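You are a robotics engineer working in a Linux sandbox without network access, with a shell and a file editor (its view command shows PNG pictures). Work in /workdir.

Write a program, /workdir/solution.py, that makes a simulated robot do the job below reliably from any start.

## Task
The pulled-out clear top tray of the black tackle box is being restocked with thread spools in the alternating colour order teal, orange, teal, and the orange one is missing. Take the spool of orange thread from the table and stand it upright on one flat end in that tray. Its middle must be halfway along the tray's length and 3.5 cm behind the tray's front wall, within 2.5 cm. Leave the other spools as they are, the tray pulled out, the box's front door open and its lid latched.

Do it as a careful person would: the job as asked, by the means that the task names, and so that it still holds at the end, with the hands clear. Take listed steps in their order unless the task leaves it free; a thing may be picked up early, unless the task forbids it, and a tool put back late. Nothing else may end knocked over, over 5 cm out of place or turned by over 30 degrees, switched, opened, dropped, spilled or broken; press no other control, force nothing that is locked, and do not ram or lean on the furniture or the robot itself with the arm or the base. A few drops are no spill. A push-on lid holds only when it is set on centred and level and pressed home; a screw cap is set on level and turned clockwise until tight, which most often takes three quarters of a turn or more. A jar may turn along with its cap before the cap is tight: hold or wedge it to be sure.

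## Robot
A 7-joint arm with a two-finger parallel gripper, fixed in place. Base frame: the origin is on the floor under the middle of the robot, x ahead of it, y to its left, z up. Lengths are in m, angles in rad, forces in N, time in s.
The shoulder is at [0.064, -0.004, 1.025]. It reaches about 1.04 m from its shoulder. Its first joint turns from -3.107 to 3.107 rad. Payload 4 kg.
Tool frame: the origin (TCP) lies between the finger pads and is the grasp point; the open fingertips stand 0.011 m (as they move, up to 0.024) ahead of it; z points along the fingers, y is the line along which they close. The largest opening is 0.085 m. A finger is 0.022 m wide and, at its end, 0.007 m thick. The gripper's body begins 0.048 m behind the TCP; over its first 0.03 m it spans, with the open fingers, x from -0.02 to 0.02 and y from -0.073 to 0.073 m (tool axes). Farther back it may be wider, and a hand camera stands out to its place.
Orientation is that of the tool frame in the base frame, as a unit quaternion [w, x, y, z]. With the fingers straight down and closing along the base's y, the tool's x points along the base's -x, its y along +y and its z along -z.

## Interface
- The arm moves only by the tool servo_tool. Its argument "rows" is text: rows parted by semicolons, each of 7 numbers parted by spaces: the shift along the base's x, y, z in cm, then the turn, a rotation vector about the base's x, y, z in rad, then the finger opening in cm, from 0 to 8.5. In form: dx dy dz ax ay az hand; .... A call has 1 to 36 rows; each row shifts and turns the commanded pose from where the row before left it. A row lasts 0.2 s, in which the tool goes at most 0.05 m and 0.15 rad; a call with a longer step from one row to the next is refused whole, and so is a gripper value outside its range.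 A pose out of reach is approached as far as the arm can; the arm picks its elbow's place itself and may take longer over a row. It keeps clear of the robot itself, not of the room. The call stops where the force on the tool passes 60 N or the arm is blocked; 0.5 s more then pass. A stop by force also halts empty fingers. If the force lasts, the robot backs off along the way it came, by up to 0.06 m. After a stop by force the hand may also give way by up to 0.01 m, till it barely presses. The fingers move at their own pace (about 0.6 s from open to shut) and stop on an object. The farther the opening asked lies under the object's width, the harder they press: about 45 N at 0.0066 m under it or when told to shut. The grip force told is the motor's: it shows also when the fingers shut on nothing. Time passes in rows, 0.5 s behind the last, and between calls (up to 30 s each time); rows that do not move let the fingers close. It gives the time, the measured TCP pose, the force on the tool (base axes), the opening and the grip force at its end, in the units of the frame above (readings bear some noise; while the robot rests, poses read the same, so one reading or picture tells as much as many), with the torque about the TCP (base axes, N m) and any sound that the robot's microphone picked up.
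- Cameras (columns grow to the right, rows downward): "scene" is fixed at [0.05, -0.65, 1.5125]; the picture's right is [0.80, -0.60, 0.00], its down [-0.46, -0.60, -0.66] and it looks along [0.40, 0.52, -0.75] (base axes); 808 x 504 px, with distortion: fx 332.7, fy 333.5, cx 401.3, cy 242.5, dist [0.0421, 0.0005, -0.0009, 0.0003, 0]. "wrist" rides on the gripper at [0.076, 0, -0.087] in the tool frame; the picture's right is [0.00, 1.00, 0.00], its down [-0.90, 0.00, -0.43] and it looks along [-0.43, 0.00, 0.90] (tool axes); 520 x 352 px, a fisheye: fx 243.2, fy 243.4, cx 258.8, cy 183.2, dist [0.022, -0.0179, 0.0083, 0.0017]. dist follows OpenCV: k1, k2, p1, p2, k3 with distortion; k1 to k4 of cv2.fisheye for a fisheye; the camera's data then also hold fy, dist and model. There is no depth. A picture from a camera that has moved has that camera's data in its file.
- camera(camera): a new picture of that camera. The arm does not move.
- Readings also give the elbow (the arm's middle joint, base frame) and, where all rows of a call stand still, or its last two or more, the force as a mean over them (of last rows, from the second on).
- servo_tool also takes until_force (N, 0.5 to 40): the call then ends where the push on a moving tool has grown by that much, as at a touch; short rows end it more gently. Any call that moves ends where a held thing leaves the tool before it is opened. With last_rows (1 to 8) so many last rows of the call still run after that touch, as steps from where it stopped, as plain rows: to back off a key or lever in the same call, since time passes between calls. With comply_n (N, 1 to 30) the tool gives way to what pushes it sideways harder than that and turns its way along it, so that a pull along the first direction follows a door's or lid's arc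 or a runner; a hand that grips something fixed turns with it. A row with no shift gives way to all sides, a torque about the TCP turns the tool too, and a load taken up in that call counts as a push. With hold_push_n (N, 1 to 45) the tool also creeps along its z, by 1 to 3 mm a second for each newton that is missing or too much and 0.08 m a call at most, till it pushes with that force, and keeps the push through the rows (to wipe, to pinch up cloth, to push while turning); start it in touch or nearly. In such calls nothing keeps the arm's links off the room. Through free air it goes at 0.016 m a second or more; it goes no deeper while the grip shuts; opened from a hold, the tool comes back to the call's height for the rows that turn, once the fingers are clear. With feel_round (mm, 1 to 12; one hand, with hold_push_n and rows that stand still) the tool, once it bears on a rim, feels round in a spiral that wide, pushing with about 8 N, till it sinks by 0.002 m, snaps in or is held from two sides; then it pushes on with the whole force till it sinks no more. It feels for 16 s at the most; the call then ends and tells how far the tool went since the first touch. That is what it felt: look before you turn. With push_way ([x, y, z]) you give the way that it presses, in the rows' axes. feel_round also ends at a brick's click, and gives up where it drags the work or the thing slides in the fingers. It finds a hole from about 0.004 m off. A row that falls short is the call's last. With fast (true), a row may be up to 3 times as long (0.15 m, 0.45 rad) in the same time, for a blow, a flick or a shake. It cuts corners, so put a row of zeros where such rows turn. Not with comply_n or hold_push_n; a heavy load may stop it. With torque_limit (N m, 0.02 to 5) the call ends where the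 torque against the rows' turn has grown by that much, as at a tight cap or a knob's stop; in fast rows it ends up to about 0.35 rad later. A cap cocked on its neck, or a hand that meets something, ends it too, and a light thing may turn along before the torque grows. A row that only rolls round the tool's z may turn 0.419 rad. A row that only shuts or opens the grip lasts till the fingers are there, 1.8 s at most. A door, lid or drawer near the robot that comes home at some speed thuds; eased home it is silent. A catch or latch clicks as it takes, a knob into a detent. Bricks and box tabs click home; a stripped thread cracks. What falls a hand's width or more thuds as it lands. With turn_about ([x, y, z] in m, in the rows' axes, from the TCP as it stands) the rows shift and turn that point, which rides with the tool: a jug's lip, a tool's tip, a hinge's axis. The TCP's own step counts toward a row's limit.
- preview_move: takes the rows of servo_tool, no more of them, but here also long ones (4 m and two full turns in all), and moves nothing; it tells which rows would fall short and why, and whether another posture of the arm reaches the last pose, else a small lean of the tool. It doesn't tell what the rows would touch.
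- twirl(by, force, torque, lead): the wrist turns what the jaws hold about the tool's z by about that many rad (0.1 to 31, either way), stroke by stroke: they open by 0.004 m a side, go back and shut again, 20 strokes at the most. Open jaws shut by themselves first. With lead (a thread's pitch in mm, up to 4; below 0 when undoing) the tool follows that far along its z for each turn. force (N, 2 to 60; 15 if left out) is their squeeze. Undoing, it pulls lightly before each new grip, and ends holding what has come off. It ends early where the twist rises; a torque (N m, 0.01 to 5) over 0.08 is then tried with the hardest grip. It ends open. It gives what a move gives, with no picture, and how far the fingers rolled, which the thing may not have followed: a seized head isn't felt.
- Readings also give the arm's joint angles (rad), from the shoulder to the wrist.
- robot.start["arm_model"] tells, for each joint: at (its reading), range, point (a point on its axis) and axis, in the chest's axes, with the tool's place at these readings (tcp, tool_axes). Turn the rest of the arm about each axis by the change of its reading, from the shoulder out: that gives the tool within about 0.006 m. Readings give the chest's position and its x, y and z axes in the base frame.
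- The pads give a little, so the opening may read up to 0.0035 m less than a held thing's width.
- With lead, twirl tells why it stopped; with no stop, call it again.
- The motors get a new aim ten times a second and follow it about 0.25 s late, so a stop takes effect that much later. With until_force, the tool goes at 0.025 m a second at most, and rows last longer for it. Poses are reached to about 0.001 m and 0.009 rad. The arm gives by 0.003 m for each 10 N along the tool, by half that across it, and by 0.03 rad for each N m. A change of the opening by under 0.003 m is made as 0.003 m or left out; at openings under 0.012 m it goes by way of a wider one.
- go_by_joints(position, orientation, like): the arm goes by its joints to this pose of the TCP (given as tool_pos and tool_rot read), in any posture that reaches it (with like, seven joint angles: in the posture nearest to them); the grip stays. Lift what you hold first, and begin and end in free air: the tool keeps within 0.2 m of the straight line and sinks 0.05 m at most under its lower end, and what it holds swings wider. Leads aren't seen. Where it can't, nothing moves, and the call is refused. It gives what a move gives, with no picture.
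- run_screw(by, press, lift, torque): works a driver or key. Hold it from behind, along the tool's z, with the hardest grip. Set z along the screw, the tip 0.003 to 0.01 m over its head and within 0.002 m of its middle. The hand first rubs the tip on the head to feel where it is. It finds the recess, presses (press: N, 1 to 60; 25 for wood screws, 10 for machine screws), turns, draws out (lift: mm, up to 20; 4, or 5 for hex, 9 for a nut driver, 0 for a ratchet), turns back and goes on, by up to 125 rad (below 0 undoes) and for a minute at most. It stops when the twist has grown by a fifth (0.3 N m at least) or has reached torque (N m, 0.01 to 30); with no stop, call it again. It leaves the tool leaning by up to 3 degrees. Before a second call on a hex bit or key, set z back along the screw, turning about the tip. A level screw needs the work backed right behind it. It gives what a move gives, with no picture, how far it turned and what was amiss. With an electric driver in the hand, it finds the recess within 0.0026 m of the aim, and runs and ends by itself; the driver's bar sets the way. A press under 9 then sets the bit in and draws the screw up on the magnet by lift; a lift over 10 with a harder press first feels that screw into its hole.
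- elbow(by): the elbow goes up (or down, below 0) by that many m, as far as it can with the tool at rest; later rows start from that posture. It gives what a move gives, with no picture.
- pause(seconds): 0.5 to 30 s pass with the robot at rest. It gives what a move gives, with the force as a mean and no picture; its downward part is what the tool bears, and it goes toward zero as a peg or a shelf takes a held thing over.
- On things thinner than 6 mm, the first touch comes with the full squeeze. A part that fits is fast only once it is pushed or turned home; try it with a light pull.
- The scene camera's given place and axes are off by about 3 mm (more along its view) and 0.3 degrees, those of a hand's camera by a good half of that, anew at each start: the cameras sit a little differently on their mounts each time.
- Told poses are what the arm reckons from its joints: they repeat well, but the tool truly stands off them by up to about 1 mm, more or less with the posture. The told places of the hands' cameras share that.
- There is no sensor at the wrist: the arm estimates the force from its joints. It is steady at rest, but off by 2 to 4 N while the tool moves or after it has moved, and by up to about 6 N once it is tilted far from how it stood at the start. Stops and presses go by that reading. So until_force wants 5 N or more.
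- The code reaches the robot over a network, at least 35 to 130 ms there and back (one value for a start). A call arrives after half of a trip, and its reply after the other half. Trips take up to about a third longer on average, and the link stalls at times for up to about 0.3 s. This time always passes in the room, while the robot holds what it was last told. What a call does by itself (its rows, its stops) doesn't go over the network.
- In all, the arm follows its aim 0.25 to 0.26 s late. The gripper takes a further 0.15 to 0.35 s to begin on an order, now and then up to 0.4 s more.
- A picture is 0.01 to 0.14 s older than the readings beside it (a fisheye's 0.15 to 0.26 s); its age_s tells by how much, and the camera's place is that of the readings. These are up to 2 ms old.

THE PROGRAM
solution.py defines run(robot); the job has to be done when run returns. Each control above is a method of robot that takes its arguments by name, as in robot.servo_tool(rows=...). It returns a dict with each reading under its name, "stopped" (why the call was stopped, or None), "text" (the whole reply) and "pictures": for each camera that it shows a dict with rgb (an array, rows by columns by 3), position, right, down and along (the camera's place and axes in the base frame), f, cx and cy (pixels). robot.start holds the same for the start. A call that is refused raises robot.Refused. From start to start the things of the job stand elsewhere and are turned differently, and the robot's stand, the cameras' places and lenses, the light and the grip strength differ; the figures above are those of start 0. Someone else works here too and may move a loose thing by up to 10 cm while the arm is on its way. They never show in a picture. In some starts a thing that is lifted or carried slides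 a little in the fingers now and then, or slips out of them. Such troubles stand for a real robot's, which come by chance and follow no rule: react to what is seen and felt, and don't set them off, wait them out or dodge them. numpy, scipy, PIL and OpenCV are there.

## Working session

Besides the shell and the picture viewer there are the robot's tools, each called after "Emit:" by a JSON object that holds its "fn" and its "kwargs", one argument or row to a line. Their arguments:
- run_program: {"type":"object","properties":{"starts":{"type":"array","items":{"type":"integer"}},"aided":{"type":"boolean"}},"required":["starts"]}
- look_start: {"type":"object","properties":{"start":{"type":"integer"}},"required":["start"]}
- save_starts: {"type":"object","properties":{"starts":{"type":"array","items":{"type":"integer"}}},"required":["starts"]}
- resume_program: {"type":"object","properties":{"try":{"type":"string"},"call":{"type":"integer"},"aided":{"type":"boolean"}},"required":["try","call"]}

Start 0 reads:
time: 0.0
tool_pos: [0.3203, 0.3356, 1.0494]
tool_rot: [0.0, -0.001, 1.0, 0.0]
ft_force: [0.0, 0.0, 0.0]
wrist_torque: [0.0, 0.0, 0.0]
opening: 0.0853
gripper_force: 0.1
joint angles: [0.838, 0.288, -0.096, 1.508, 0.028, 1.346, 2.206]
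elbow: [0.1439, 0.085, 1.4282]
chest position: [0.0001, 0.0, 1.0247]
chest axes: [[1.0, 0.0, 0.0], [0.0, 1.0, 0.0], [0.0, 0.0, 1.0]]
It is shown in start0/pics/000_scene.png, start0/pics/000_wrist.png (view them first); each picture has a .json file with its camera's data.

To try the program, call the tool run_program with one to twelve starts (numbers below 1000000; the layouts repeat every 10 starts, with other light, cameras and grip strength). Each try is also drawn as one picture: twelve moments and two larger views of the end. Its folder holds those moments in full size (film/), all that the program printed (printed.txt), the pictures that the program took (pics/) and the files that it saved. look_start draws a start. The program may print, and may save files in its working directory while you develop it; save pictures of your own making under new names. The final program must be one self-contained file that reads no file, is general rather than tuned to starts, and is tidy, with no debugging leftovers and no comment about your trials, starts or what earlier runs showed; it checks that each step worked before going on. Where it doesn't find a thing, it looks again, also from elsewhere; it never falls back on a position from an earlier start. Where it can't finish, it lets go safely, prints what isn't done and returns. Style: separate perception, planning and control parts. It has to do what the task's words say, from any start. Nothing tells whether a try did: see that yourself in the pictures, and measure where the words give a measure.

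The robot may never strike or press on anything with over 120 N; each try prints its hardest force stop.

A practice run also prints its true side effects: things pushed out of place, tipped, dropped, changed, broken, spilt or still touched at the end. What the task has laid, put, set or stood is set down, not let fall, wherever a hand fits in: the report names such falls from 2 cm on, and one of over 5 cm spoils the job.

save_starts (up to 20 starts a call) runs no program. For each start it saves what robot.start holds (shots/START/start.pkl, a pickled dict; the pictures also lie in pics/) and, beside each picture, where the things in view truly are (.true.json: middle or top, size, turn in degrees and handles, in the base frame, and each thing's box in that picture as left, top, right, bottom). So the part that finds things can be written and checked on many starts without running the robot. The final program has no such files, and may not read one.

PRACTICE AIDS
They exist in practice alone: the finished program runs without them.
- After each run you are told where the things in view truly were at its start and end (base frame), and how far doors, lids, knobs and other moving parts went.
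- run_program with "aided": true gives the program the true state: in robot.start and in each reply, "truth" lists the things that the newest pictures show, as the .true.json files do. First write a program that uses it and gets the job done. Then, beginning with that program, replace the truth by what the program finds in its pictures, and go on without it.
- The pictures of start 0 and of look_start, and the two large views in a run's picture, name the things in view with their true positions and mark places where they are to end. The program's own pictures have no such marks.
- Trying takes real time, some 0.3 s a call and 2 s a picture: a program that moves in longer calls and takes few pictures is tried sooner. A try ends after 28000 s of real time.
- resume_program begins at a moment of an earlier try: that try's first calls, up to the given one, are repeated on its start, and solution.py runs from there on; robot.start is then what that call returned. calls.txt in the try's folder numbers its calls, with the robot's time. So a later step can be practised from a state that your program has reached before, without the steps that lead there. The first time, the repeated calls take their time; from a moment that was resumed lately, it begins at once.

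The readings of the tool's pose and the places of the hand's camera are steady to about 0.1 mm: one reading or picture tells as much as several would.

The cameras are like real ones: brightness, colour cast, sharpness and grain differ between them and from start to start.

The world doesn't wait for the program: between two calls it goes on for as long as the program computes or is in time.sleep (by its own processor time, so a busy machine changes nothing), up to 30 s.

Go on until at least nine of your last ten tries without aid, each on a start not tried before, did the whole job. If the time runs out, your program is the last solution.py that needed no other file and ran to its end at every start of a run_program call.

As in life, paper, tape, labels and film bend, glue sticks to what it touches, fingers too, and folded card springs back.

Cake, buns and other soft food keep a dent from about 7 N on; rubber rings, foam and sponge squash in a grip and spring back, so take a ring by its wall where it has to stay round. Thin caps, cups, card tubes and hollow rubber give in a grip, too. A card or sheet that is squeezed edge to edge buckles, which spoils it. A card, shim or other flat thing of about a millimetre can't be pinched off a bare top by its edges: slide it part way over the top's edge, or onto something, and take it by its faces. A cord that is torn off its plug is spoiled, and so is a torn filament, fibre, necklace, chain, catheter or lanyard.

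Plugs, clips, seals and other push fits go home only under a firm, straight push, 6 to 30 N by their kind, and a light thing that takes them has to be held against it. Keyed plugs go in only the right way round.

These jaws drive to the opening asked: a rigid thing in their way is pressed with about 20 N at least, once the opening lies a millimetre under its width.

```bash
cd /workdir; ls -laR . | head -50; cat start0/pics/*.json; nproc; python3 -c "import cv2, scipy, numpy; print(cv2.__version__, scipy.__version__, numpy.__version__)"
```

```text
.:
total 16
drwxr-xr-x  4 agent agent 4096 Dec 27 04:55 .
drwxr-xr-x 22 root  root  4096 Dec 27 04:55 ..
drwxr-xr-x  2 agent agent 4096 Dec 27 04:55 pics
drwxr-xr-x  3 agent agent 4096 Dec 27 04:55 start0

./pics:
total 8
drwxr-xr-x 2 agent agent 4096 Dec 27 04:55 .
drwxr-xr-x 4 agent agent 4096 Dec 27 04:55 ..

./start0:
total 12
drwxr-xr-x 3 agent agent 4096 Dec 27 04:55 .
drwxr-xr-x 4 agent agent 4096 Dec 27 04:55 ..
drwxr-xr-x 2 agent agent 4096 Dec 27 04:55 pics

./start0/pics:
total 1024
drwxr-xr-x 2 agent agent   4096 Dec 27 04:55 .
drwxr-xr-x 3 agent agent   4096 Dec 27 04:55 ..
-rw-r--r-- 1 agent agent    272 Jan  1  1970 000_scene.json
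-rw-r--r-- 1 agent agent 736031 Jan  1  1970 000_scene.png
-rw-r--r-- 1 agent agent    267 Jan  1  1970 000_wrist.json
-rw-r--r-- 1 agent agent 291572 Jan  1  1970 000_wrist.png
{"position": [0.05, -0.65, 1.5125], "right": [0.7962, -0.605, 0.0], "down": [-0.4551, -0.5989, -0.6589], "along": [0.3986, 0.5246, -0.7523], "f": 332.7, "cx": 401.3, "cy": 242.5, "fy": 333.5, "dist": [0.0421, 0.0005, -0.0009, 0.0003, 0], "model": "radial", "age_s": 0.079}{"position": [0.2456, 0.3363, 1.1366], "right": [-0.0007, 1.0, -0.0002], "down": [0.9028, 0.0008, 0.43], "along": [0.43, 0.0001, -0.9028], "f": 243.2, "cx": 258.8, "cy": 183.2, "fy": 243.4, "dist": [0.022, -0.0179, 0.0083, 0.0017], "model": "fisheye", "age_s": 0.176}2
4.12.0 1.16.1 2.3.5
```

View /workdir/start0/pics/000_scene.png

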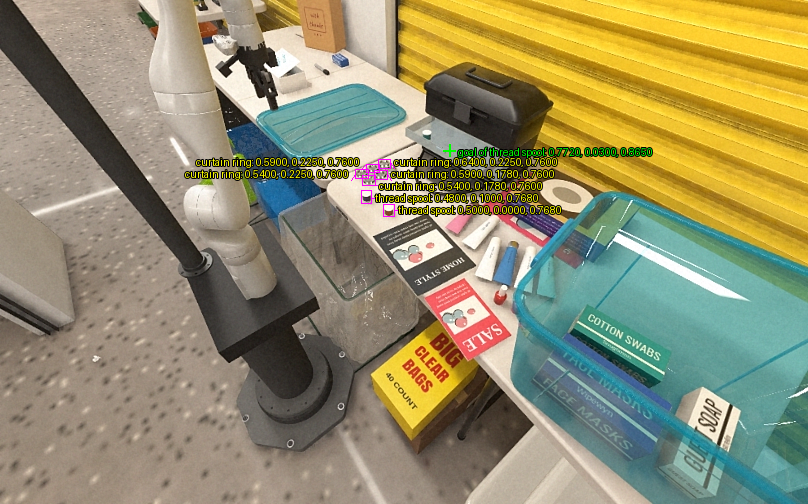

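View /workdir/start0/pics/000_wrist.png

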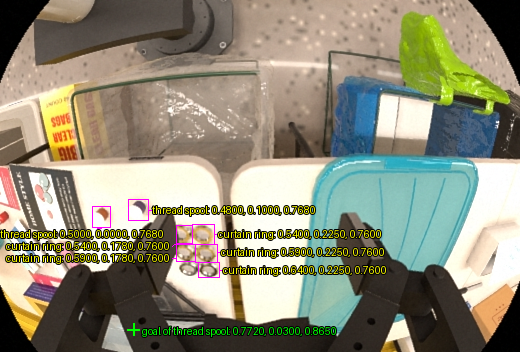

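Emit:
{"fn": "save_starts", "kwargs": {
  "starts": [0,1,2,3,4,5,6,7,8,9,10,11,12,13,14,15,16,17,18,19]
}}

```text
shots/0: start.pkl, pics/000_scene.true.json, pics/000_wrist.true.json
shots/1: start.pkl, pics/000_scene.true.json, pics/000_wrist.true.json
shots/2: start.pkl, pics/000_scene.true.json, pics/000_wrist.true.json
shots/3: start.pkl, pics/000_scene.true.json, pics/000_wrist.true.json
shots/4: start.pkl, pics/000_scene.true.json, pics/000_wrist.true.json
shots/5: start.pkl, pics/000_scene.true.json, pics/000_wrist.true.json
shots/6: start.pkl, pics/000_scene.true.json, pics/000_wrist.true.json
shots/7: start.pkl, pics/000_scene.true.json, pics/000_wrist.true.json
shots/8: start.pkl, pics/000_scene.true.json, pics/000_wrist.true.json
shots/9: start.pkl, pics/000_scene.true.json, pics/000_wrist.true.json
shots/10: start.pkl, pics/000_scene.true.json, pics/000_wrist.true.json
shots/11: start.pkl, pics/000_scene.true.json, pics/000_wrist.true.json
shots/12: start.pkl, pics/000_scene.true.json, pics/000_wrist.true.json
shots/13: start.pkl, pics/000_scene.true.json, pics/000_wrist.true.json
shots/14: start.pkl, pics/000_scene.true.json, pics/000_wrist.true.json
shots/15: start.pkl, pics/000_scene.true.json, pics/000_wrist.true.json
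shots/16: start.pkl, pics/000_scene.true.json, pics/000_wrist.true.json
shots/17: start.pkl, pics/000_scene.true.json, pics/000_wrist.true.json
shots/18: start.pkl, pics/000_scene.true.json, pics/000_wrist.true.json
shots/19: start.pkl, pics/000_scene.true.json, pics/000_wrist.true.json
```

```bash
cd /workdir; ls -R shots | head -40; cat shots/0/pics/*.true.json; python3 -c "
import pickle
d=pickle.load(open('shots/0/start.pkl','rb'))
for k,v in d.items():
    if k!='pictures': print(k,v)
for k,v in d['pictures'].items():
    print(k,{a:b for a,b in v.items() if a!='rgb'})
"
```

```text
shots:
0
1
10
11
12
13
14
15
16
17
18
19
2
3
4
5
6
7
8
9

shots/0:
pics
start.pkl

shots/0/pics:
000_scene.json
000_scene.png
000_scene.true.json
000_wrist.json
000_wrist.png
000_wrist.true.json

shots/1:
pics
start.pkl

shots/1/pics:
000_scene.json
{"time_s": 0.0, "things": [{"name": "thread spool", "centre": [0.5, 0.0, 0.768], "size": [0.032, 0.03, 0.026], "yaw": -90.0, "tilt": 0, "foot_top_z": [0.755, 0.781], "box": [383, 204, 394, 216]}, {"name": "tackle box top tray compartment", "top": [0.812, 0.035, 0.865], "size": [0.32, 0.14], "yaw": -83.0}, {"name": "curtain ring", "centre": [0.54, 0.225, 0.76], "size": [0.046, 0.04, 0.01], "yaw": -90.0, "tilt": 0, "foot_top_z": [0.755, 0.765], "box": [355, 169, 368, 178]}, {"name": "curtain ring", "centre": [0.54, 0.178, 0.76], "size": [0.046, 0.04, 0.01], "yaw": -90.0, "tilt": 0, "foot_top_z": [0.755, 0.765], "box": [362, 175, 375, 185]}, {"name": "thread spool", "centre": [0.48, 0.1, 0.768], "size": [0.032, 0.03, 0.026], "yaw": -90.0, "tilt": 0, "foot_top_z": [0.755, 0.781], "box": [361, 190, 371, 203]}, {"name": "curtain ring", "centre": [0.59, 0.225, 0.76], "size": [0.046, 0.04, 0.01], "yaw": -90.0, "tilt": 0, "foot_top_z": [0.755, 0.765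], "box": [366, 164, 379, 172]}, {"name": "curtain ring", "centre": [0.59, 0.178, 0.76], "size": [0.046, 0.04, 0.01], "yaw": -90.0, "tilt": 0, "foot_top_z": [0.755, 0.765], "box": [374, 170, 387, 179]}, {"name": "curtain ring", "centre": [0.64, 0.225, 0.76], "size": [0.046, 0.04, 0.01], "yaw": -90.0, "tilt": 0, "foot_top_z": [0.755, 0.765], "box": [378, 159, 390, 168]}]}{"time_s": 0.0, "things": [{"name": "thread spool", "centre": [0.5, 0.0, 0.768], "size": [0.032, 0.03, 0.026], "yaw": -90.0, "tilt": 0, "foot_top_z": [0.755, 0.781], "box": [92, 206, 110, 227]}, {"name": "tackle box top tray compartment", "top": [0.812, 0.035, 0.865], "size": [0.32, 0.14], "yaw": -83.0}, {"name": "curtain ring", "centre": [0.54, 0.225, 0.76], "size": [0.046, 0.04, 0.01], "yaw": -90.0, "tilt": 0, "foot_top_z": [0.755, 0.765], "box": [192, 224, 214, 244]}, {"name": "curtain ring", "centre": [0.54, 0.178, 0.76], "size": [0.046, 0.04, 0.01], "yaw": -90.0, "tilt": 0, "foot_top_z": [0.755, 0.765], "box": [176, 225, 192, 243]}, {"name": "thread spool", "centre": [0.48, 0.1, 0.768], "size": [0.032, 0.03, 0.026], "yaw": -90.0, "tilt": 0, "foot_top_z": [0.755, 0.781], "box": [128, 199, 148, 220]}, {"name": "curtain ring", "centre": [0.59, 0.225, 0.76], "size": [0.046, 0.04, 0.01], "yaw": -90.0, "tilt": 0, "foot_top_z": [0.755, 0.765], "box": [195, 244, 217, 262]}, {"name": "curtain ring", "centre": [0.59, 0.178, 0.76], "size": [0.046, 0.04, 0.01], "yaw": -90.0, "tilt": 0, "foot_top_z": [0.755, 0.765], "box": [176, 244, 195, 261]}, {"name": "curtain ring", "centre": [0.64, 0.225, 0.76], "size": [0.046, 0.04, 0.01], "yaw": -90.0, "tilt": 0, "foot_top_z": [0.755, 0.765], "box": [198, 262, 219, 277]}]}stopped None
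text time: 0.0
tool_pos: [0.3203, 0.3356, 1.0494]
tool_rot: [0.0, -0.001, 1.0, 0.0]
ft_force: [0.0, 0.0, 0.0]
wrist_torque: [0.0, 0.0, 0.0]
opening: 0.0853
gripper_force: 0.1
joint angles: [0.838, 0.288, -0.096, 1.508, 0.028, 1.346, 2.206]
elbow: [0.1439, 0.085, 1.4282]
chest position: [0.0001, 0.0, 1.0247]
chest axes: [[1.0, 0.0, 0.0], [0.0, 1.0, 0.0], [0.0, 0.0, 1.0]]
time 0.0
tool_pos [0.3203, 0.3356, 1.0494]
tool_rot [0.0, -0.001, 1.0, 0.0]
ft_force [0.0, 0.0, 0.0]
wrist_torque [0.0, 0.0, 0.0]
opening 0.0853
gripper_force 0.1
joint angles [0.838, 0.288, -0.096, 1.508, 0.028, 1.346, 2.206]
elbow [0.1439, 0.085, 1.4282]
chest position [0.0001, 0.0, 1.0247]
chest axes [[1.0, 0.0, 0.0], [0.0, 1.0, 0.0], [0.0, 0.0, 1.0]]
arm_model {'at': [0.83793, 0.2878, -0.09582, 1.50831, 0.02827, 1.34652, 2.20679], 'range': [[-3.05433, 3.05433], [-2.19911, 2.19911], [-3.05433, 3.05433], [0.03491, 2.53073], [-3.05433, 3.05433], [-2.04204, 2.04204], [-3.05433, 3.05433]], 'point': [[0.06, 0.0, -0.1284], [0.064, -0.0036, 0.0], [0.1087, 0.0365, 0.2017], [0.1435, 0.0847, 0.4036], [0.2589, 0.2522, 0.3575], [0.32, 0.3355, 0.334], [0.32, 0.3356, 0.1665]], 'axis': [[0.0, 0.0, 1.0], [-0.7433, 0.669, 0.0], [-0.1899, -0.211, -0.9588], [-0.8012, 0.5977, 0.0272], [-0.5782, -0.7851, 0.2221], [-0.8053, 0.5929, -0.0004], [-0.0005, -0.0001, 1.0]], 'slides': [False, False, False, False, False, False, False], 'tcp': [0.3201, 0.3356, 0.0245], 'tool_axes': [[-1.0, -0.0014, -0.0005], [-0.0014, 1.0, 0.0001], [0.0005, 0.0001, -1.0]]}
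scene {'position': array([ 0.05  , -0.65  ,  1.5125]), 'right': array([ 0.7962, -0.605 ,  0.    ]), 'down': array([-0.4551, -0.5989, -0.6589]), 'along': array([ 0.3986,  0.5246, -0.7523]), 'f': 332.7, 'cx': 401.3, 'cy': 242.5, 'fy': 333.5, 'dist': array([ 0.0421,  0.0005, -0.0009,  0.0003,  0.    ]), 'model': 'radial', 'age_s': 0.079}
wrist {'position': array([0.2456, 0.3363, 1.1366]), 'right': array([-7.e-04,  1.e+00, -2.e-04]), 'down': array([9.028e-01, 8.000e-04, 4.300e-01]), 'along': array([ 4.300e-01,  1.000e-04, -9.028e-01]), 'f': 243.2, 'cx': 258.8, 'cy': 183.2, 'fy': 243.4, 'dist': array([ 0.022 , -0.0179,  0.0083,  0.0017]), 'model': 'fisheye', 'age_s': 0.176}
```

```bash
cd /workdir; python3 -c "
import json,pickle
for s in range(20):
    d=pickle.load(open(f'shots/{s}/start.pkl','rb'))
    t=json.load(open(f'shots/{s}/pics/000_scene.true.json'))['things']
    print(s,d['tool_pos'],d['tool_rot'],d['chest position'],d['pictures']['scene']['position'],d['pictures']['scene']['along'],d['pictures']['scene']['f'],d['pictures']['scene']['rgb'].shape,d['pictures']['wrist']['f'],d['pictures']['wrist']['rgb'].shape)
    for x in t:
        if 'ring' not in x['name']: print('    ',x)
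"
python3 -c "
import cv2,numpy as np
ims=[cv2.imread(f'shots/{s}/pics/000_scene.png') for s in range(10)]
print([i.shape for i in ims])
cv2.imwrite('pics/m0.png',np.vstack([np.hstack(ims[0:2]),np.hstack(ims[2:4])]))
cv2.imwrite('pics/m1.png',np.vstack([np.hstack(ims[4:6]),np.hstack(ims[6:8]),np.hstack(ims[8:10])]))
"
```

```text
0 [0.3203, 0.3356, 1.0494] [0.0, -0.001, 1.0, 0.0] [0.0001, 0.0, 1.0247] [ 0.05   -0.65    1.5125] [ 0.3986  0.5246 -0.7523] 332.7 (504, 808, 3) 243.2 (352, 520, 3)
     {'name': 'thread spool', 'centre': [0.5, 0.0, 0.768], 'size': [0.032, 0.03, 0.026], 'yaw': -90.0, 'tilt': 0, 'foot_top_z': [0.755, 0.781], 'box': [383, 204, 394, 216]}
     {'name': 'tackle box top tray compartment', 'top': [0.812, 0.035, 0.865], 'size': [0.32, 0.14], 'yaw': -83.0}
     {'name': 'thread spool', 'centre': [0.48, 0.1, 0.768], 'size': [0.032, 0.03, 0.026], 'yaw': -90.0, 'tilt': 0, 'foot_top_z': [0.755, 0.781], 'box': [361, 190, 371, 203]}
1 [0.3138, -0.278, 1.0817] [0.0, 0.0, 1.0, 0.0] [0.0001, -0.0, 1.0249] [0.22   0.5    1.3525] [ 0.8121 -0.5264 -0.2517] 333.7 (504, 808, 3) 243.2 (352, 520, 3)
     {'name': 'thread spool', 'centre': [0.55, -0.1, 0.768], 'size': [0.032, 0.03, 0.026], 'yaw': -90.0, 'tilt': 0, 'foot_top_z': [0.755, 0.781], 'box': [541, 426, 559, 449]}
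     {'name': 'tackle box top tray compartment', 'top': [0.862, -0.065, 0.865], 'size': [0.32, 0.14], 'yaw': -83.0}
     {'name': 'catalog', 'centre': [0.535, -0.29, 0.757], 'size': [0.25, 0.2, 0.004], 'yaw': -96.0, 'tilt': 0, 'foot_top_z': [0.755, 0.759], 'box': [532, 372, 685, 470]}
     {'name': 'catalog', 'centre': [0.485, -0.52, 0.757], 'size': [0.19, 0.13, 0.004], 'yaw': -98.0, 'tilt': 0, 'foot_top_z': [0.755, 0.759], 'box': [620, 365, 724, 420]}
2 [0.3704, 0.2736, 1.0774] [0.001, 0.001, 1.0, 0.001] [-0.0001, 0.0001, 1.0248] [ 0.05   -0.5     1.3525] [ 0.4835  0.6778 -0.5538] 419.2 (504, 808, 3) 243.2 (352, 520, 3)
     {'name': 'thread spool', 'centre': [0.55, -0.05, 0.768], 'size': [0.032, 0.03, 0.026], 'yaw': -90.0, 'tilt': 0, 'foot_top_z': [0.755, 0.781], 'box': [460, 293, 476, 312]}
     {'name': 'tackle box top tray compartment', 'top': [0.862, -0.015, 0.865], 'size': [0.32, 0.14], 'yaw': -83.0}
     {'name': 'thread spool', 'centre': [0.53, 0.05, 0.768], 'size': [0.032, 0.03, 0.026], 'yaw': -90.0, 'tilt': 0, 'foot_top_z': [0.755, 0.781], 'box': [423, 272, 437, 290]}
3 [0.4313, 0.1592, 1.0968] [0.0, 0.0, 1.0, 0.0] [0.0001, -0.0001, 1.0249] [0.05   0.65   1.3524] [ 0.8715 -0.4546 -0.1839] 323.0 (504, 808, 3) 243.2 (352, 520, 3)
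     {'name': 'thread spool', 'centre': [0.5, 0.0, 0.768], 'size': [0.032, 0.03, 0.026], 'yaw': -90.0, 'tilt': 0, 'foot_top_z': [0.755, 0.781], 'box': [544, 416, 560, 436]}
     {'name': 'tackle box top tray compartment', 'top': [0.812, 0.035, 0.865], 'size': [0.32, 0.14], 'yaw': -83.0}
     {'name': 'thread spool', 'centre': [0.48, 0.1, 0.768], 'size': [0.032, 0.03, 0.026], 'yaw': -90.0, 'tilt': 0, 'foot_top_z': [0.755, 0.781], 'box': [521, 436, 538, 459]}
     {'name': 'thread spool', 'centre': [0.76, 0.129, 0.878], 'size': [0.032, 0.03, 0.026], 'yaw': -90.0, 'tilt': 0, 'foot_top_z': [0.865, 0.891], 'box': [440, 340, 452, 354]}
     {'name': 'tackle box lid latch', 'centre': [0.822, 0.036, 0.979], 'handles': [[0.819, 0.036, 1.007]], 'moves': 'turns', 'axis': [0.12, -0.99, 0.0], 'pivot': [0.827, 0.037, 0.96], 'now': 0.0, 'shut_open': [0.0, 90.0], 'box': [451, 291, 468, 312]}
4 [0.3879, -0.2462, 1.1086] [0.0, 0.0, 1.0, 0.0] [0.0001, -0.0001, 1.0246] [ 0.22   -0.65    1.5125] [ 0.2869  0.4598 -0.8404] 337.1 (504, 808, 3) 243.2 (352, 520, 3)
     {'name': 'thread spool', 'centre': [0.55, -0.1, 0.768], 'size': [0.032, 0.03, 0.026], 'yaw': -90.0, 'tilt': 0, 'foot_top_z': [0.755, 0.781], 'box': [391, 187, 402, 202]}
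     {'name': 'tackle box top tray compartment', 'top': [0.862, -0.065, 0.865], 'size': [0.32, 0.14], 'yaw': -83.0}
     {'name': 'catalog', 'centre': [0.535, -0.29, 0.757], 'size': [0.25, 0.2, 0.004], 'yaw': -96.0, 'tilt': 0, 'foot_top_z': [0.755, 0.759], 'box': [375, 201, 488, 303]}
     {'name': 'thread spool', 'centre': [0.53, 0.0, 0.768], 'size': [0.032, 0.03, 0.026], 'yaw': -90.0, 'tilt': 0, 'foot_top_z': [0.755, 0.781], 'box': [370, 176, 379, 182]}
5 [0.4388, 0.1379, 1.0566] [-0.001, -0.001, 1.0, 0.001] [-0.0001, -0.0001, 1.0248] [ 0.22   -0.5     1.5125] [ 0.2954  0.7263 -0.6207] 350.9 (504, 808, 3) 243.2 (352, 520, 3)
     {'name': 'thread spool', 'centre': [0.55, -0.05, 0.768], 'size': [0.032, 0.03, 0.026], 'yaw': -90.0, 'tilt': 0, 'foot_top_z': [0.755, 0.781], 'box': [449, 333, 463, 350]}
     {'name': 'tackle box top tray compartment', 'top': [0.862, -0.015, 0.865], 'size': [0.32, 0.14], 'yaw': -83.0}
     {'name': 'thread spool', 'centre': [0.53, 0.05, 0.768], 'size': [0.032, 0.03, 0.026], 'yaw': -90.0, 'tilt': 0, 'foot_top_z': [0.755, 0.781], 'box': [426, 308, 438, 323]}
     {'name': 'thread spool', 'centre': [0.81, 0.079, 0.878], 'size': [0.032, 0.03, 0.026], 'yaw': -90.0, 'tilt': 0, 'foot_top_z': [0.865, 0.891], 'box': [513, 245, 526, 260]}
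6 [0.5431, -0.0097, 1.0126] [0.0, 0.0, 1.0, 0.0] [-0.0001, -0.0001, 1.0248] [0.22   0.5    1.3525] [ 0.5966 -0.7091 -0.3759] 319.7 (504, 808, 3) 243.2 (352, 520, 3)
     {'name': 'thread spool', 'centre': [0.5, 0.0, 0.768], 'size': [0.032, 0.03, 0.026], 'yaw': -90.0, 'tilt': 0, 'foot_top_z': [0.755, 0.781], 'box': [441, 375, 455, 395]}
     {'name': 'tackle box top tray compartment', 'top': [0.812, 0.035, 0.865], 'size': [0.32, 0.14], 'yaw': -83.0}
     {'name': 'thread spool', 'centre': [0.48, 0.1, 0.768], 'size': [0.032, 0.03, 0.026], 'yaw': -90.0, 'tilt': 0, 'foot_top_z': [0.755, 0.781], 'box': [422, 408, 438, 432]}
     {'name': 'thread spool', 'centre': [0.784, -0.069, 0.878], 'size': [0.032, 0.03, 0.026], 'yaw': -90.0, 'tilt': 0, 'foot_top_z': [0.865, 0.891], 'box': [372, 284, 383, 298]}
     {'name': 'tackle box lid latch', 'centre': [0.822, 0.036, 0.979], 'handles': [[0.819, 0.036, 1.007]], 'moves': 'turns', 'axis': [0.12, -0.99, 0.0], 'pivot': [0.827, 0.037, 0.96], 'now': 0.0, 'shut_open': [0.0, 90.0], 'box': [327, 253, 348, 282]}
     {'name': 'thread spool', 'centre': [0.76, 0.129, 0.878], 'size': [0.032, 0.03, 0.026], 'yaw': -90.0, 'tilt': 0, 'foot_top_z': [0.865, 0.891], 'box': [320, 319, 335, 336]}
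     {'name': 'tackle box top tray', 'centre': [0.811, 0.035, 0.87], 'handles': [[0.733, 0.025, 0.888]], 'moves': 'slides', 'axis': [-0.99, -0.12, 0.0], 'now': 0.12, 'shut_open': [0.0, 0.12], 'box': [271, 270, 401, 355]}
     {'name': 'catalog', 'centre': [0.485, -0.19, 0.757], 'size': [0.25, 0.2, 0.004], 'yaw': -96.0, 'tilt': 0, 'foot_top_z': [0.755, 0.759], 'box': [431, 313, 547, 398]}
     {'name': 'cream tube', 'centre': [0.669, -0.17, 0.77], 'size': [0.149, 0.046, 0.031], 'yaw': -165.0, 'tilt': 0, 'foot_top_z': [0.755, 0.786], 'box': [405, 310, 456, 332]}
     {'name': 'tackle box front door', 'centre': [0.765, 0.03, 0.767], 'handles': [[0.672, 0.018, 0.762]], 'moves': 'turns', 'axis': [0.12, -0.99, 0.0], 'pivot': [0.84, 0.038, 0.771], 'now': 92.0, 'shut_open': [0.0, 92.0], 'box': [297, 309, 398, 375]}
7 [0.4459, -0.113, 1.0555] [0.0, -0.002, 1.0, -0.002] [0.0001, -0.0, 1.0246] [ 0.22   -0.65    1.3525] [ 0.6991  0.5562 -0.4493] 348.2 (504, 808, 3) 243.2 (352, 520, 3)
     {'name': 'thread spool', 'centre': [0.55, -0.1, 0.768], 'size': [0.032, 0.03, 0.026], 'yaw': -90.0, 'tilt': 0, 'foot_top_z': [0.755, 0.781], 'box': [293, 344, 309, 362]}
     {'name': 'tackle box top tray compartment', 'top': [0.862, -0.065, 0.865], 'size': [0.32, 0.14], 'yaw': -83.0}
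     {'name': 'thread spool', 'centre': [0.53, 0.0, 0.768], 'size': [0.032, 0.03, 0.026], 'yaw': -90.0, 'tilt': 0, 'foot_top_z': [0.755, 0.781], 'box': [260, 330, 276, 347]}
     {'name': 'catalog', 'centre': [0.535, -0.29, 0.757], 'size': [0.25, 0.2, 0.004], 'yaw': -96.0, 'tilt': 0, 'foot_top_z': [0.755, 0.759], 'box': [276, 347, 439, 498]}
     {'name': 'thread spool', 'centre': [0.81, 0.029, 0.878], 'size': [0.032, 0.03, 0.026], 'yaw': -90.0, 'tilt': 0, 'foot_top_z': [0.865, 0.891], 'box': [337, 245, 349, 258]}
     {'name': 'cream tube', 'centre': [0.719, -0.27, 0.77], 'size': [0.149, 0.046, 0.031], 'yaw': -165.0, 'tilt': 0, 'foot_top_z': [0.755, 0.786], 'box': [383, 320, 423, 369]}
     {'name': 'thread spool', 'centre': [0.834, -0.169, 0.878], 'size': [0.032, 0.03, 0.026], 'yaw': -90.0, 'tilt': 0, 'foot_top_z': [0.865, 0.891], 'box': [396, 264, 409, 278]}
     {'name': 'tackle box lid latch', 'centre': [0.872, -0.064, 0.979], 'handles': [[0.869, -0.064, 1.007]], 'moves': 'turns', 'axis': [0.12, -0.99, 0.0], 'pivot': [0.877, -0.063, 0.96], 'now': 0.0, 'shut_open': [0.0, 90.0], 'box': [370, 208, 392, 232]}
8 [0.4399, 0.0356, 1.0619] [0.0, 0.0, 1.0, 0.0] [-0.0, -0.0001, 1.0248] [ 0.22   -0.5     1.3525] [ 0.1528  0.7723 -0.6165] 427.1 (504, 808, 3) 243.2 (352, 520, 3)
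     {'name': 'thread spool', 'centre': [0.55, -0.05, 0.768], 'size': [0.032, 0.03, 0.026], 'yaw': -90.0, 'tilt': 0, 'foot_top_z': [0.755, 0.781], 'box': [522, 313, 544, 336]}
     {'name': 'tackle box top tray compartment', 'top': [0.862, -0.015, 0.865], 'size': [0.32, 0.14], 'yaw': -83.0}
     {'name': 'thread spool', 'centre': [0.53, 0.05, 0.768], 'size': [0.032, 0.03, 0.026], 'yaw': -90.0, 'tilt': 0, 'foot_top_z': [0.755, 0.781], 'box': [492, 277, 511, 298]}
     {'name': 'thread spool', 'centre': [0.81, 0.079, 0.878], 'size': [0.032, 0.03, 0.026], 'yaw': -90.0, 'tilt': 0, 'foot_top_z': [0.865, 0.891], 'box': [630, 206, 653, 227]}
     {'name': 'catalog', 'centre': [0.535, -0.24, 0.757], 'size': [0.25, 0.2, 0.004], 'yaw': -96.0, 'tilt': 0, 'foot_top_z': [0.755, 0.759], 'box': [489, 354, 698, 510]}
     {'name': 'tackle box lid latch', 'centre': [0.872, -0.014, 0.979], 'handles': [[0.869, -0.014, 1.007]], 'moves': 'turns', 'axis': [0.12, -0.99, 0.0], 'pivot': [0.877, -0.013, 0.96], 'now': 0.0, 'shut_open': [0.0, 90.0], 'box': [711, 166, 767, 215]}
9 [0.3787, -0.2816, 1.0422] [0.0, 0.0, 1.0, 0.0] [0.0002, 0.0, 1.0248] [0.22   0.5    1.3525] [ 0.549  -0.6391 -0.5386] 387.8 (504, 808, 3) 243.2 (352, 520, 3)
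     {'name': 'thread spool', 'centre': [0.5, 0.0, 0.768], 'size': [0.032, 0.03, 0.026], 'yaw': -90.0, 'tilt': 0, 'foot_top_z': [0.755, 0.781], 'box': [451, 325, 467, 346]}
     {'name': 'tackle box top tray compartment', 'top': [0.812, 0.035, 0.865], 'size': [0.32, 0.14], 'yaw': -83.0}
     {'name': 'catalog', 'centre': [0.485, -0.19, 0.757], 'size': [0.25, 0.2, 0.004], 'yaw': -96.0, 'tilt': 0, 'foot_top_z': [0.755, 0.759], 'box': [441, 257, 577, 350]}
     {'name': 'catalog', 'centre': [0.435, -0.42, 0.757], 'size': [0.19, 0.13, 0.004], 'yaw': -98.0, 'tilt': 0, 'foot_top_z': [0.755, 0.759], 'box': [526, 238, 611, 289]}
     {'name': 'nail polish bottle', 'centre': [0.535, -0.44, 0.787], 'size': [0.03, 0.03, 0.064], 'yaw': -90.0, 'tilt': 0, 'foot_top_z': [0.755, 0.819], 'box': [531, 223, 543, 247]}
     {'name': 'cream tube', 'centre': [0.611, -0.335, 0.77], 'size': [0.149, 0.046, 0.031], 'yaw': -152.0, 'tilt': 0, 'foot_top_z': [0.755, 0.786], 'box': [465, 238, 521, 254]}
     {'name': 'nail polish bottle', 'centre': [0.55, -0.485, 0.787], 'size': [0.03, 0.03, 0.064], 'yaw': -90.0, 'tilt': 0, 'foot_top_z': [0.755, 0.819], 'box': [533, 216, 545, 236]}
     {'name': 'cream tube', 'centre': [0.639, -0.376, 0.77], 'size': [0.149, 0.046, 0.031], 'yaw': -152.0, 'tilt': 0, 'foot_top_z': [0.755, 0.786], 'box': [464, 228, 519, 244]}
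     {'name': 'cream tube', 'centre': [0.669, -0.25, 0.77], 'size': [0.149, 0.046, 0.031], 'yaw': -170.0, 'tilt': 0, 'foot_top_z': [0.755, 0.786], 'box': [431, 238, 487, 264]}
     {'name': 'cream tube', 'centre': [0.669, -0.17, 0.77], 'size': [0.149, 0.046, 0.031], 'yaw': -165.0, 'tilt': 0, 'foot_top_z': [0.755, 0.786], 'box': [411, 252, 471, 278]}
     {'name': 'cream tube', 'centre': [0.664, -0.422, 0.77], 'size': [0.149, 0.046, 0.031], 'yaw': -150.0, 'tilt': 0, 'foot_top_z': [0.755, 0.786], 'box': [466, 219, 519, 233]}
10 [0.5265, 0.1331, 1.0754] [0.0, 0.0, 1.0, 0.0] [-0.0, -0.0, 1.0248] [0.05   0.5    1.3525] [ 0.4779 -0.6    -0.6416] 326.8 (504, 808, 3) 243.2 (352, 520, 3)
     {'name': 'thread spool', 'centre': [0.5, 0.0, 0.768], 'size': [0.032, 0.03, 0.026], 'yaw': -90.0, 'tilt': 0, 'foot_top_z': [0.755, 0.781], 'box': [382, 241, 394, 256]}
     {'name': 'tackle box top tray compartment', 'top': [0.812, 0.035, 0.865], 'size': [0.32, 0.14], 'yaw': -83.0}
     {'name': 'thread spool', 'centre': [0.76, 0.129, 0.878], 'size': [0.032, 0.03, 0.026], 'yaw': -90.0, 'tilt': 0, 'foot_top_z': [0.865, 0.891], 'box': [273, 194, 288, 209]}
     {'name': 'thread spool', 'centre': [0.48, 0.1, 0.768], 'size': [0.032, 0.03, 0.026], 'yaw': -90.0, 'tilt': 0, 'foot_top_z': [0.755, 0.781], 'box': [362, 264, 375, 281]}
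     {'name': 'tackle box lid latch', 'centre': [0.822, 0.036, 0.979], 'handles': [[0.819, 0.036, 1.007]], 'moves': 'turns', 'axis': [0.12, -0.99, 0.0], 'pivot': [0.827, 0.037, 0.96], 'now': 0.0, 'shut_open': [0.0, 90.0], 'box': [273, 135, 296, 160]}
     {'name': 'tackle box top tray', 'centre': [0.811, 0.035, 0.87], 'handles': [[0.733, 0.025, 0.888]], 'moves': 'slides', 'axis': [-0.99, -0.12, 0.0], 'now': 0.12, 'shut_open': [0.0, 0.12], 'box': [228, 151, 355, 222]}
     {'name': 'thread spool', 'centre': [0.784, -0.069, 0.878], 'size': [0.032, 0.03, 0.026], 'yaw': -90.0, 'tilt': 0, 'foot_top_z': [0.865, 0.891], 'box': [325, 165, 337, 177]}
     {'name': 'tackle box handle', 'centre': [0.916, 0.047, 1.054], 'handles': [[0.905, 0.046, 1.054]], 'moves': 'turns', 'axis': [-0.12, 0.99, 0.0], 'pivot': [0.953, 0.052, 1.054], 'now': -0.0, 'shut_open': [0.0, 90.0], 'box': [219, 99, 278, 122]}
     {'name': 'tackle box front door', 'centre': [0.765, 0.03, 0.767], 'handles': [[0.672, 0.018, 0.762]], 'moves': 'turns', 'axis': [0.12, -0.99, 0.0], 'pivot': [0.84, 0.038, 0.771], 'now': 92.0, 'shut_open': [0.0, 92.0], 'box': [259, 191, 352, 242]}
     {'name': 'tackle box lid', 'centre': [0.934, 0.05, 1.016], 'handles': [[0.828, 0.037, 0.996]], 'moves': 'turns', 'axis': [-0.12, 0.99, 0.0], 'pivot': [1.033, 0.062, 0.991], 'now': -0.0, 'shut_open': [0.0, 100.0], 'box': [165, 94, 309, 170]}
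11 [0.4584, -0.0328, 1.0291] [0.001, 0.0, 1.0, -0.001] [0.0001, 0.0, 1.0248] [ 0.22   -0.5     1.3525] [ 0.3649  0.5783 -0.7296] 340.9 (504, 808, 3) 243.2 (352, 520, 3)
     {'name': 'thread spool', 'centre': [0.55, -0.1, 0.768], 'size': [0.032, 0.03, 0.026], 'yaw': -90.0, 'tilt': 0, 'foot_top_z': [0.755, 0.781], 'box': [422, 246, 437, 264]}
     {'name': 'tackle box top tray compartment', 'top': [0.862, -0.065, 0.865], 'size': [0.32, 0.14], 'yaw': -83.0}
     {'name': 'thread spool', 'centre': [0.53, 0.0, 0.768], 'size': [0.032, 0.03, 0.026], 'yaw': -90.0, 'tilt': 0, 'foot_top_z': [0.755, 0.781], 'box': [392, 224, 405, 240]}
     {'name': 'catalog', 'centre': [0.535, -0.29, 0.757], 'size': [0.25, 0.2, 0.004], 'yaw': -96.0, 'tilt': 0, 'foot_top_z': [0.755, 0.759], 'box': [405, 261, 567, 410]}
     {'name': 'thread spool', 'centre': [0.81, 0.029, 0.878], 'size': [0.032, 0.03, 0.026], 'yaw': -90.0, 'tilt': 0, 'foot_top_z': [0.865, 0.891], 'box': [479, 144, 494, 160]}
     {'name': 'tackle box lid latch', 'centre': [0.872, -0.064, 0.979], 'handles': [[0.869, -0.064, 1.007]], 'moves': 'turns', 'axis': [0.12, -0.99, 0.0], 'pivot': [0.877, -0.063, 0.96], 'now': 0.0, 'shut_open': [0.0, 90.0], 'box': [529, 104, 563, 139]}
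     {'name': 'thread spool', 'centre': [0.834, -0.169, 0.878], 'size': [0.032, 0.03, 0.026], 'yaw': -90.0, 'tilt': 0, 'foot_top_z': [0.865, 0.891], 'box': [546, 181, 565, 199]}
     {'name': 'tackle box top tray', 'centre': [0.861, -0.065, 0.87], 'handles': [[0.783, -0.075, 0.888]], 'moves': 'slides', 'axis': [-0.99, -0.12, 0.0], 'now': 0.12, 'shut_open': [0.0, 0.12], 'box': [456, 123, 613, 219]}
     {'name': 'cream tube', 'centre': [0.72, -0.27, 0.77], 'size': [0.149, 0.046, 0.031], 'yaw': -165.0, 'tilt': 0, 'foot_top_z': [0.755, 0.786], 'box': [512, 247, 563, 300]}
     {'name': 'tackle box front door', 'centre': [0.815, -0.069, 0.767], 'handles': [[0.722, -0.082, 0.762]], 'moves': 'turns', 'axis': [0.12, -0.99, 0.0], 'pivot': [0.89, -0.062, 0.771], 'now': 92.0, 'shut_open': [0.0, 92.0], 'box': [463, 168, 568, 238]}
12 [0.3259, 0.291, 1.0697] [0.0, 0.0, 1.0, 0.0] [0.0, 0.0002, 1.0247] [ 0.22   -0.65    1.3525] [ 0.6563  0.5782 -0.4848] 409.4 (504, 808, 3) 243.2 (352, 520, 3)
     {'name': 'thread spool', 'centre': [0.55, -0.05, 0.768], 'size': [0.032, 0.03, 0.026], 'yaw': -90.0, 'tilt': 0, 'foot_top_z': [0.755, 0.781], 'box': [280, 328, 298, 348]}
     {'name': 'tackle box top tray compartment', 'top': [0.862, -0.015, 0.865], 'size': [0.32, 0.14], 'yaw': -83.0}
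     {'name': 'thread spool', 'centre': [0.53, 0.05, 0.768], 'size': [0.032, 0.03, 0.026], 'yaw': -90.0, 'tilt': 0, 'foot_top_z': [0.755, 0.781], 'box': [245, 313, 263, 332]}
13 [0.4341, 0.1514, 1.0321] [0.0, 0.0, 1.0, 0.001] [0.0001, 0.0001, 1.0248] [0.05   0.65   1.5125] [ 0.8898 -0.3219 -0.3235] 355.2 (504, 808, 3) 243.2 (352, 520, 3)
     {'name': 'thread spool', 'centre': [0.5, 0.0, 0.768], 'size': [0.032, 0.03, 0.026], 'yaw': -90.0, 'tilt': 0, 'foot_top_z': [0.755, 0.781], 'box': [590, 443, 608, 464]}
     {'name': 'tackle box top tray compartment', 'top': [0.812, 0.035, 0.865], 'size': [0.32, 0.14], 'yaw': -83.0}
     {'name': 'thread spool', 'centre': [0.48, 0.1, 0.768], 'size': [0.032, 0.03, 0.026], 'yaw': -90.0, 'tilt': 0, 'foot_top_z': [0.755, 0.781], 'box': [562, 463, 581, 486]}
     {'name': 'thread spool', 'centre': [0.76, 0.129, 0.878], 'size': [0.032, 0.03, 0.026], 'yaw': -90.0, 'tilt': 0, 'foot_top_z': [0.865, 0.891], 'box': [485, 350, 498, 364]}
     {'name': 'tackle box lid latch', 'centre': [0.822, 0.036, 0.979], 'handles': [[0.819, 0.036, 1.007]], 'moves': 'turns', 'axis': [0.12, -0.99, 0.0], 'pivot': [0.827, 0.037, 0.96], 'now': 0.0, 'shut_open': [0.0, 90.0], 'box': [500, 297, 519, 319]}
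     {'name': 'tackle box top tray', 'centre': [0.811, 0.035, 0.87], 'handles': [[0.733, 0.025, 0.888]], 'moves': 'slides', 'axis': [-0.99, -0.12, 0.0], 'now': 0.12, 'shut_open': [0.0, 0.12], 'box': [447, 316, 568, 378]}
     {'name': 'tackle box front door', 'centre': [0.765, 0.03, 0.767], 'handles': [[0.672, 0.018, 0.762]], 'moves': 'turns', 'axis': [0.12, -0.99, 0.0], 'pivot': [0.84, 0.038, 0.771], 'now': 92.0, 'shut_open': [0.0, 92.0], 'box': [460, 354, 555, 410]}
     {'name': 'catalog', 'centre': [0.485, -0.19, 0.757], 'size': [0.25, 0.2, 0.004], 'yaw': -96.0, 'tilt': 0, 'foot_top_z': [0.755, 0.759], 'box': [589, 400, 755, 496]}
     {'name': 'thread spool', 'centre': [0.784, -0.069, 0.878], 'size': [0.032, 0.03, 0.026], 'yaw': -90.0, 'tilt': 0, 'foot_top_z': [0.865, 0.891], 'box': [537, 332, 550, 345]}
14 [0.4216, 0.184, 1.1115] [0.0, 0.0, 1.0, 0.0] [-0.0, -0.0001, 1.0247] [ 0.22   -0.65    1.5125] [ 0.0416  0.8651 -0.4998] 375.2 (504, 808, 3) 243.2 (352, 520, 3)
     {'name': 'thread spool', 'centre': [0.55, -0.1, 0.768], 'size': [0.032, 0.03, 0.026], 'yaw': -90.0, 'tilt': 0, 'foot_top_z': [0.755, 0.781], 'box': [526, 393, 544, 414]}
     {'name': 'tackle box top tray compartment', 'top': [0.862, -0.065, 0.865], 'size': [0.32, 0.14], 'yaw': -83.0}
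     {'name': 'thread spool', 'centre': [0.53, 0.0, 0.768], 'size': [0.032, 0.03, 0.026], 'yaw': -90.0, 'tilt': 0, 'foot_top_z': [0.755, 0.781], 'box': [505, 360, 520, 377]}
15 [0.4596, -0.0214, 1.0654] [0.001, 0.001, 1.0, 0.0] [-0.0, 0.0, 1.0247] [0.05   0.65   1.3525] [ 0.1762 -0.8052 -0.5662] 404.2 (504, 808, 3) 243.2 (352, 520, 3)
     {'name': 'thread spool', 'centre': [0.55, -0.05, 0.768], 'size': [0.032, 0.03, 0.026], 'yaw': -90.0, 'tilt': 0, 'foot_top_z': [0.755, 0.781], 'box': [255, 250, 271, 266]}
     {'name': 'tackle box top tray compartment', 'top': [0.862, -0.015, 0.865], 'size': [0.32, 0.14], 'yaw': -83.0}
     {'name': 'thread spool', 'centre': [0.53, 0.05, 0.768], 'size': [0.032, 0.03, 0.026], 'yaw': -90.0, 'tilt': 0, 'foot_top_z': [0.755, 0.781], 'box': [240, 276, 257, 295]}
     {'name': 'catalog', 'centre': [0.535, -0.24, 0.757], 'size': [0.25, 0.2, 0.004], 'yaw': -96.0, 'tilt': 0, 'foot_top_z': [0.755, 0.759], 'box': [243, 196, 352, 254]}
     {'name': 'thread spool', 'centre': [0.81, 0.079, 0.878], 'size': [0.032, 0.03, 0.026], 'yaw': -90.0, 'tilt': 0, 'foot_top_z': [0.865, 0.891], 'box': [94, 226, 117, 245]}
     {'name': 'tackle box lid latch', 'centre': [0.872, -0.014, 0.979], 'handles': [[0.869, -0.014, 1.007]], 'moves': 'turns', 'axis': [0.12, -0.99, 0.0], 'pivot': [0.877, -0.013, 0.96], 'now': 0.0, 'shut_open': [0.0, 90.0], 'box': [76, 150, 113, 186]}
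     {'name': 'thread spool', 'centre': [0.834, -0.119, 0.878], 'size': [0.032, 0.03, 0.026], 'yaw': -90.0, 'tilt': 0, 'foot_top_z': [0.865, 0.891], 'box': [153, 184, 171, 199]}
     {'name': 'cream tube', 'centre': [0.719, -0.22, 0.77], 'size': [0.149, 0.046, 0.031], 'yaw': -165.0, 'tilt': 0, 'foot_top_z': [0.755, 0.786], 'box': [207, 209, 266, 220]}
     {'name': 'tackle box top tray', 'centre': [0.861, -0.015, 0.87], 'handles': [[0.783, -0.025, 0.888]], 'moves': 'slides', 'axis': [-0.99, -0.12, 0.0], 'now': 0.12, 'shut_open': [0.0, 0.12], 'box': [18, 171, 193, 262]}
16 [0.4544, -0.0722, 1.1084] [0.001, -0.001, 1.0, 0.0] [-0.0001, 0.0001, 1.0247] [0.05   0.65   1.5125] [ 0.8156 -0.0418 -0.5771] 282.7 (504, 808, 3) 243.2 (352, 520, 3)
     {'name': 'thread spool', 'centre': [0.5, 0.0, 0.768], 'size': [0.032, 0.03, 0.026], 'yaw': -90.0, 'tilt': 0, 'foot_top_z': [0.755, 0.781], 'box': [614, 350, 631, 366]}
     {'name': 'tackle box top tray compartment', 'top': [0.812, 0.035, 0.865], 'size': [0.32, 0.14], 'yaw': -83.0}
     {'name': 'catalog', 'centre': [0.485, -0.19, 0.757], 'size': [0.25, 0.2, 0.004], 'yaw': -96.0, 'tilt': 0, 'foot_top_z': [0.755, 0.759], 'box': [623, 330, 788, 409]}
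     {'name': 'thread spool', 'centre': [0.48, 0.1, 0.768], 'size': [0.032, 0.03, 0.026], 'yaw': -90.0, 'tilt': 0, 'foot_top_z': [0.755, 0.781], 'box': [582, 358, 599, 374]}
     {'name': 'thread spool', 'centre': [0.784, -0.069, 0.878], 'size': [0.032, 0.03, 0.026], 'yaw': -90.0, 'tilt': 0, 'foot_top_z': [0.865, 0.891], 'box': [592, 256, 606, 269]}
     {'name': 'tackle box lid latch', 'centre': [0.822, 0.036, 0.979], 'handles': [[0.819, 0.036, 1.007]], 'moves': 'turns', 'axis': [0.12, -0.99, 0.0], 'pivot': [0.827, 0.037, 0.96], 'now': 0.0, 'shut_open': [0.0, 90.0], 'box': [562, 224, 585, 240]}
     {'name': 'cream tube', 'centre': [0.669, -0.17, 0.77], 'size': [0.149, 0.046, 0.031], 'yaw': -165.0, 'tilt': 0, 'foot_top_z': [0.755, 0.786], 'box': [613, 290, 668, 329]}
     {'name': 'thread spool', 'centre': [0.76, 0.129, 0.878], 'size': [0.032, 0.03, 0.026], 'yaw': -90.0, 'tilt': 0, 'foot_top_z': [0.865, 0.891], 'box': [538, 263, 550, 275]}
     {'name': 'tackle box top tray', 'centre': [0.811, 0.035, 0.87], 'handles': [[0.733, 0.025, 0.888]], 'moves': 'slides', 'axis': [-0.99, -0.12, 0.0], 'now': 0.12, 'shut_open': [0.0, 0.12], 'box': [508, 242, 628, 282]}
     {'name': 'cream tube', 'centre': [0.669, -0.25, 0.77], 'size': [0.149, 0.046, 0.031], 'yaw': -170.0, 'tilt': 0, 'foot_top_z': [0.755, 0.786], 'box': [638, 290, 693, 329]}
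17 [0.4263, -0.1739, 1.1101] [0.0, 0.0, 1.0, 0.0] [-0.0001, 0.0001, 1.0247] [ 0.22   -0.5     1.5125] [ 0.562  -0.0044 -0.8271] 404.0 (504, 808, 3) 243.2 (352, 520, 3)
     {'name': 'thread spool', 'centre': [0.55, -0.1, 0.768], 'size': [0.032, 0.03, 0.026], 'yaw': -90.0, 'tilt': 0, 'foot_top_z': [0.755, 0.781], 'box': [187, 306, 209, 326]}
     {'name': 'tackle box top tray compartment', 'top': [0.862, -0.065, 0.865], 'size': [0.32, 0.14], 'yaw': -83.0}
     {'name': 'catalog', 'centre': [0.535, -0.29, 0.757], 'size': [0.25, 0.2, 0.004], 'yaw': -96.0, 'tilt': 0, 'foot_top_z': [0.755, 0.759], 'box': [214, 275, 364, 384]}
     {'name': 'thread spool', 'centre': [0.53, 0.0, 0.768], 'size': [0.032, 0.03, 0.026], 'yaw': -90.0, 'tilt': 0, 'foot_top_z': [0.755, 0.781], 'box': [129, 316, 154, 337]}
18 [0.473, 0.0622, 1.115] [0.001, 0.0, 1.0, 0.001] [0.0001, -0.0002, 1.0248] [ 0.05   -0.5     1.3525] [ 0.3314  0.9041 -0.2699] 403.1 (504, 808, 3) 243.2 (352, 520, 3)
     {'name': 'thread spool', 'centre': [0.55, -0.05, 0.768], 'size': [0.032, 0.03, 0.026], 'yaw': -90.0, 'tilt': 0, 'foot_top_z': [0.755, 0.781], 'box': [569, 456, 591, 483]}
     {'name': 'tackle box top tray compartment', 'top': [0.862, -0.015, 0.865], 'size': [0.32, 0.14], 'yaw': -83.0}
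     {'name': 'thread spool', 'centre': [0.53, 0.05, 0.768], 'size': [0.032, 0.03, 0.026], 'yaw': -90.0, 'tilt': 0, 'foot_top_z': [0.755, 0.781], 'box': [525, 422, 543, 444]}
     {'name': 'thread spool', 'centre': [0.81, 0.079, 0.878], 'size': [0.032, 0.03, 0.026], 'yaw': -90.0, 'tilt': 0, 'foot_top_z': [0.865, 0.891], 'box': [626, 342, 645, 360]}
     {'name': 'tackle box lid latch', 'centre': [0.872, -0.014, 0.979], 'handles': [[0.869, -0.014, 1.007]], 'moves': 'turns', 'axis': [0.12, -0.99, 0.0], 'pivot': [0.877, -0.013, 0.96], 'now': 0.0, 'shut_open': [0.0, 90.0], 'box': [689, 303, 733, 342]}
19 [0.4602, 0.0195, 1.0782] [0.002, -0.001, 1.0, 0.0] [-0.0, 0.0, 1.0248] [0.05   0.65   1.5124] [ 0.0772 -0.7134 -0.6964] 381.7 (504, 808, 3) 243.2 (352, 520, 3)
     {'name': 'thread spool', 'centre': [0.5, 0.0, 0.768], 'size': [0.032, 0.03, 0.026], 'yaw': -90.0, 'tilt': 0, 'foot_top_z': [0.755, 0.781], 'box': [250, 252, 265, 268]}
     {'name': 'tackle box top tray compartment', 'top': [0.812, 0.035, 0.865], 'size': [0.32, 0.14], 'yaw': -83.0}
     {'name': 'thread spool', 'centre': [0.48, 0.1, 0.768], 'size': [0.032, 0.03, 0.026], 'yaw': -90.0, 'tilt': 0, 'foot_top_z': [0.755, 0.781], 'box': [241, 282, 258, 300]}
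     {'name': 'tackle box lid latch', 'centre': [0.822, 0.036, 0.979], 'handles': [[0.819, 0.036, 1.007]], 'moves': 'turns', 'axis': [0.12, -0.99, 0.0], 'pivot': [0.827, 0.037, 0.96], 'now': 0.0, 'shut_open': [0.0, 90.0], 'box': [62, 175, 98, 212]}
     {'name': 'thread spool', 'centre': [0.76, 0.129, 0.878], 'size': [0.032, 0.03, 0.026], 'yaw': -90.0, 'tilt': 0, 'foot_top_z': [0.865, 0.891], 'box': [95, 250, 118, 268]}
     {'name': 'catalog', 'centre': [0.485, -0.19, 0.757], 'size': [0.25, 0.2, 0.004], 'yaw': -96.0, 'tilt': 0, 'foot_top_z': [0.755, 0.759], 'box': [234, 189, 332, 252]}
     {'name': 'thread spool', 'centre': [0.784, -0.069, 0.878], 'size': [0.032, 0.03, 0.026], 'yaw': -90.0, 'tilt': 0, 'foot_top_z': [0.865, 0.891], 'box': [139, 195, 158, 211]}
     {'name': 'tackle box top tray', 'centre': [0.811, 0.035, 0.87], 'handles': [[0.733, 0.025, 0.888]], 'moves': 'slides', 'axis': [-0.99, -0.12, 0.0], 'now': 0.12, 'shut_open': [0.0, 0.12], 'box': [25, 181, 176, 289]}
     {'name': 'cream tube', 'centre': [0.669, -0.17, 0.77], 'size': [0.149, 0.046, 0.031], 'yaw': -165.0, 'tilt': 0, 'foot_top_z': [0.755, 0.786], 'box': [194, 207, 250, 222]}
     {'name': 'tackle box front door', 'centre': [0.765, 0.03, 0.767], 'handles': [[0.672, 0.018, 0.762]], 'moves': 'turns', 'axis': [0.12, -0.99, 0.0], 'pivot': [0.84, 0.038, 0.771], 'now': 92.0, 'shut_open': [0.0, 92.0], 'box': [91, 222, 199, 312]}
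[(504, 808, 3), (504, 808, 3), (504, 808, 3), (504, 808, 3), (504, 808, 3), (504, 808, 3), (504, 808, 3), (504, 808, 3), (504, 808, 3), (504, 808, 3)]
```

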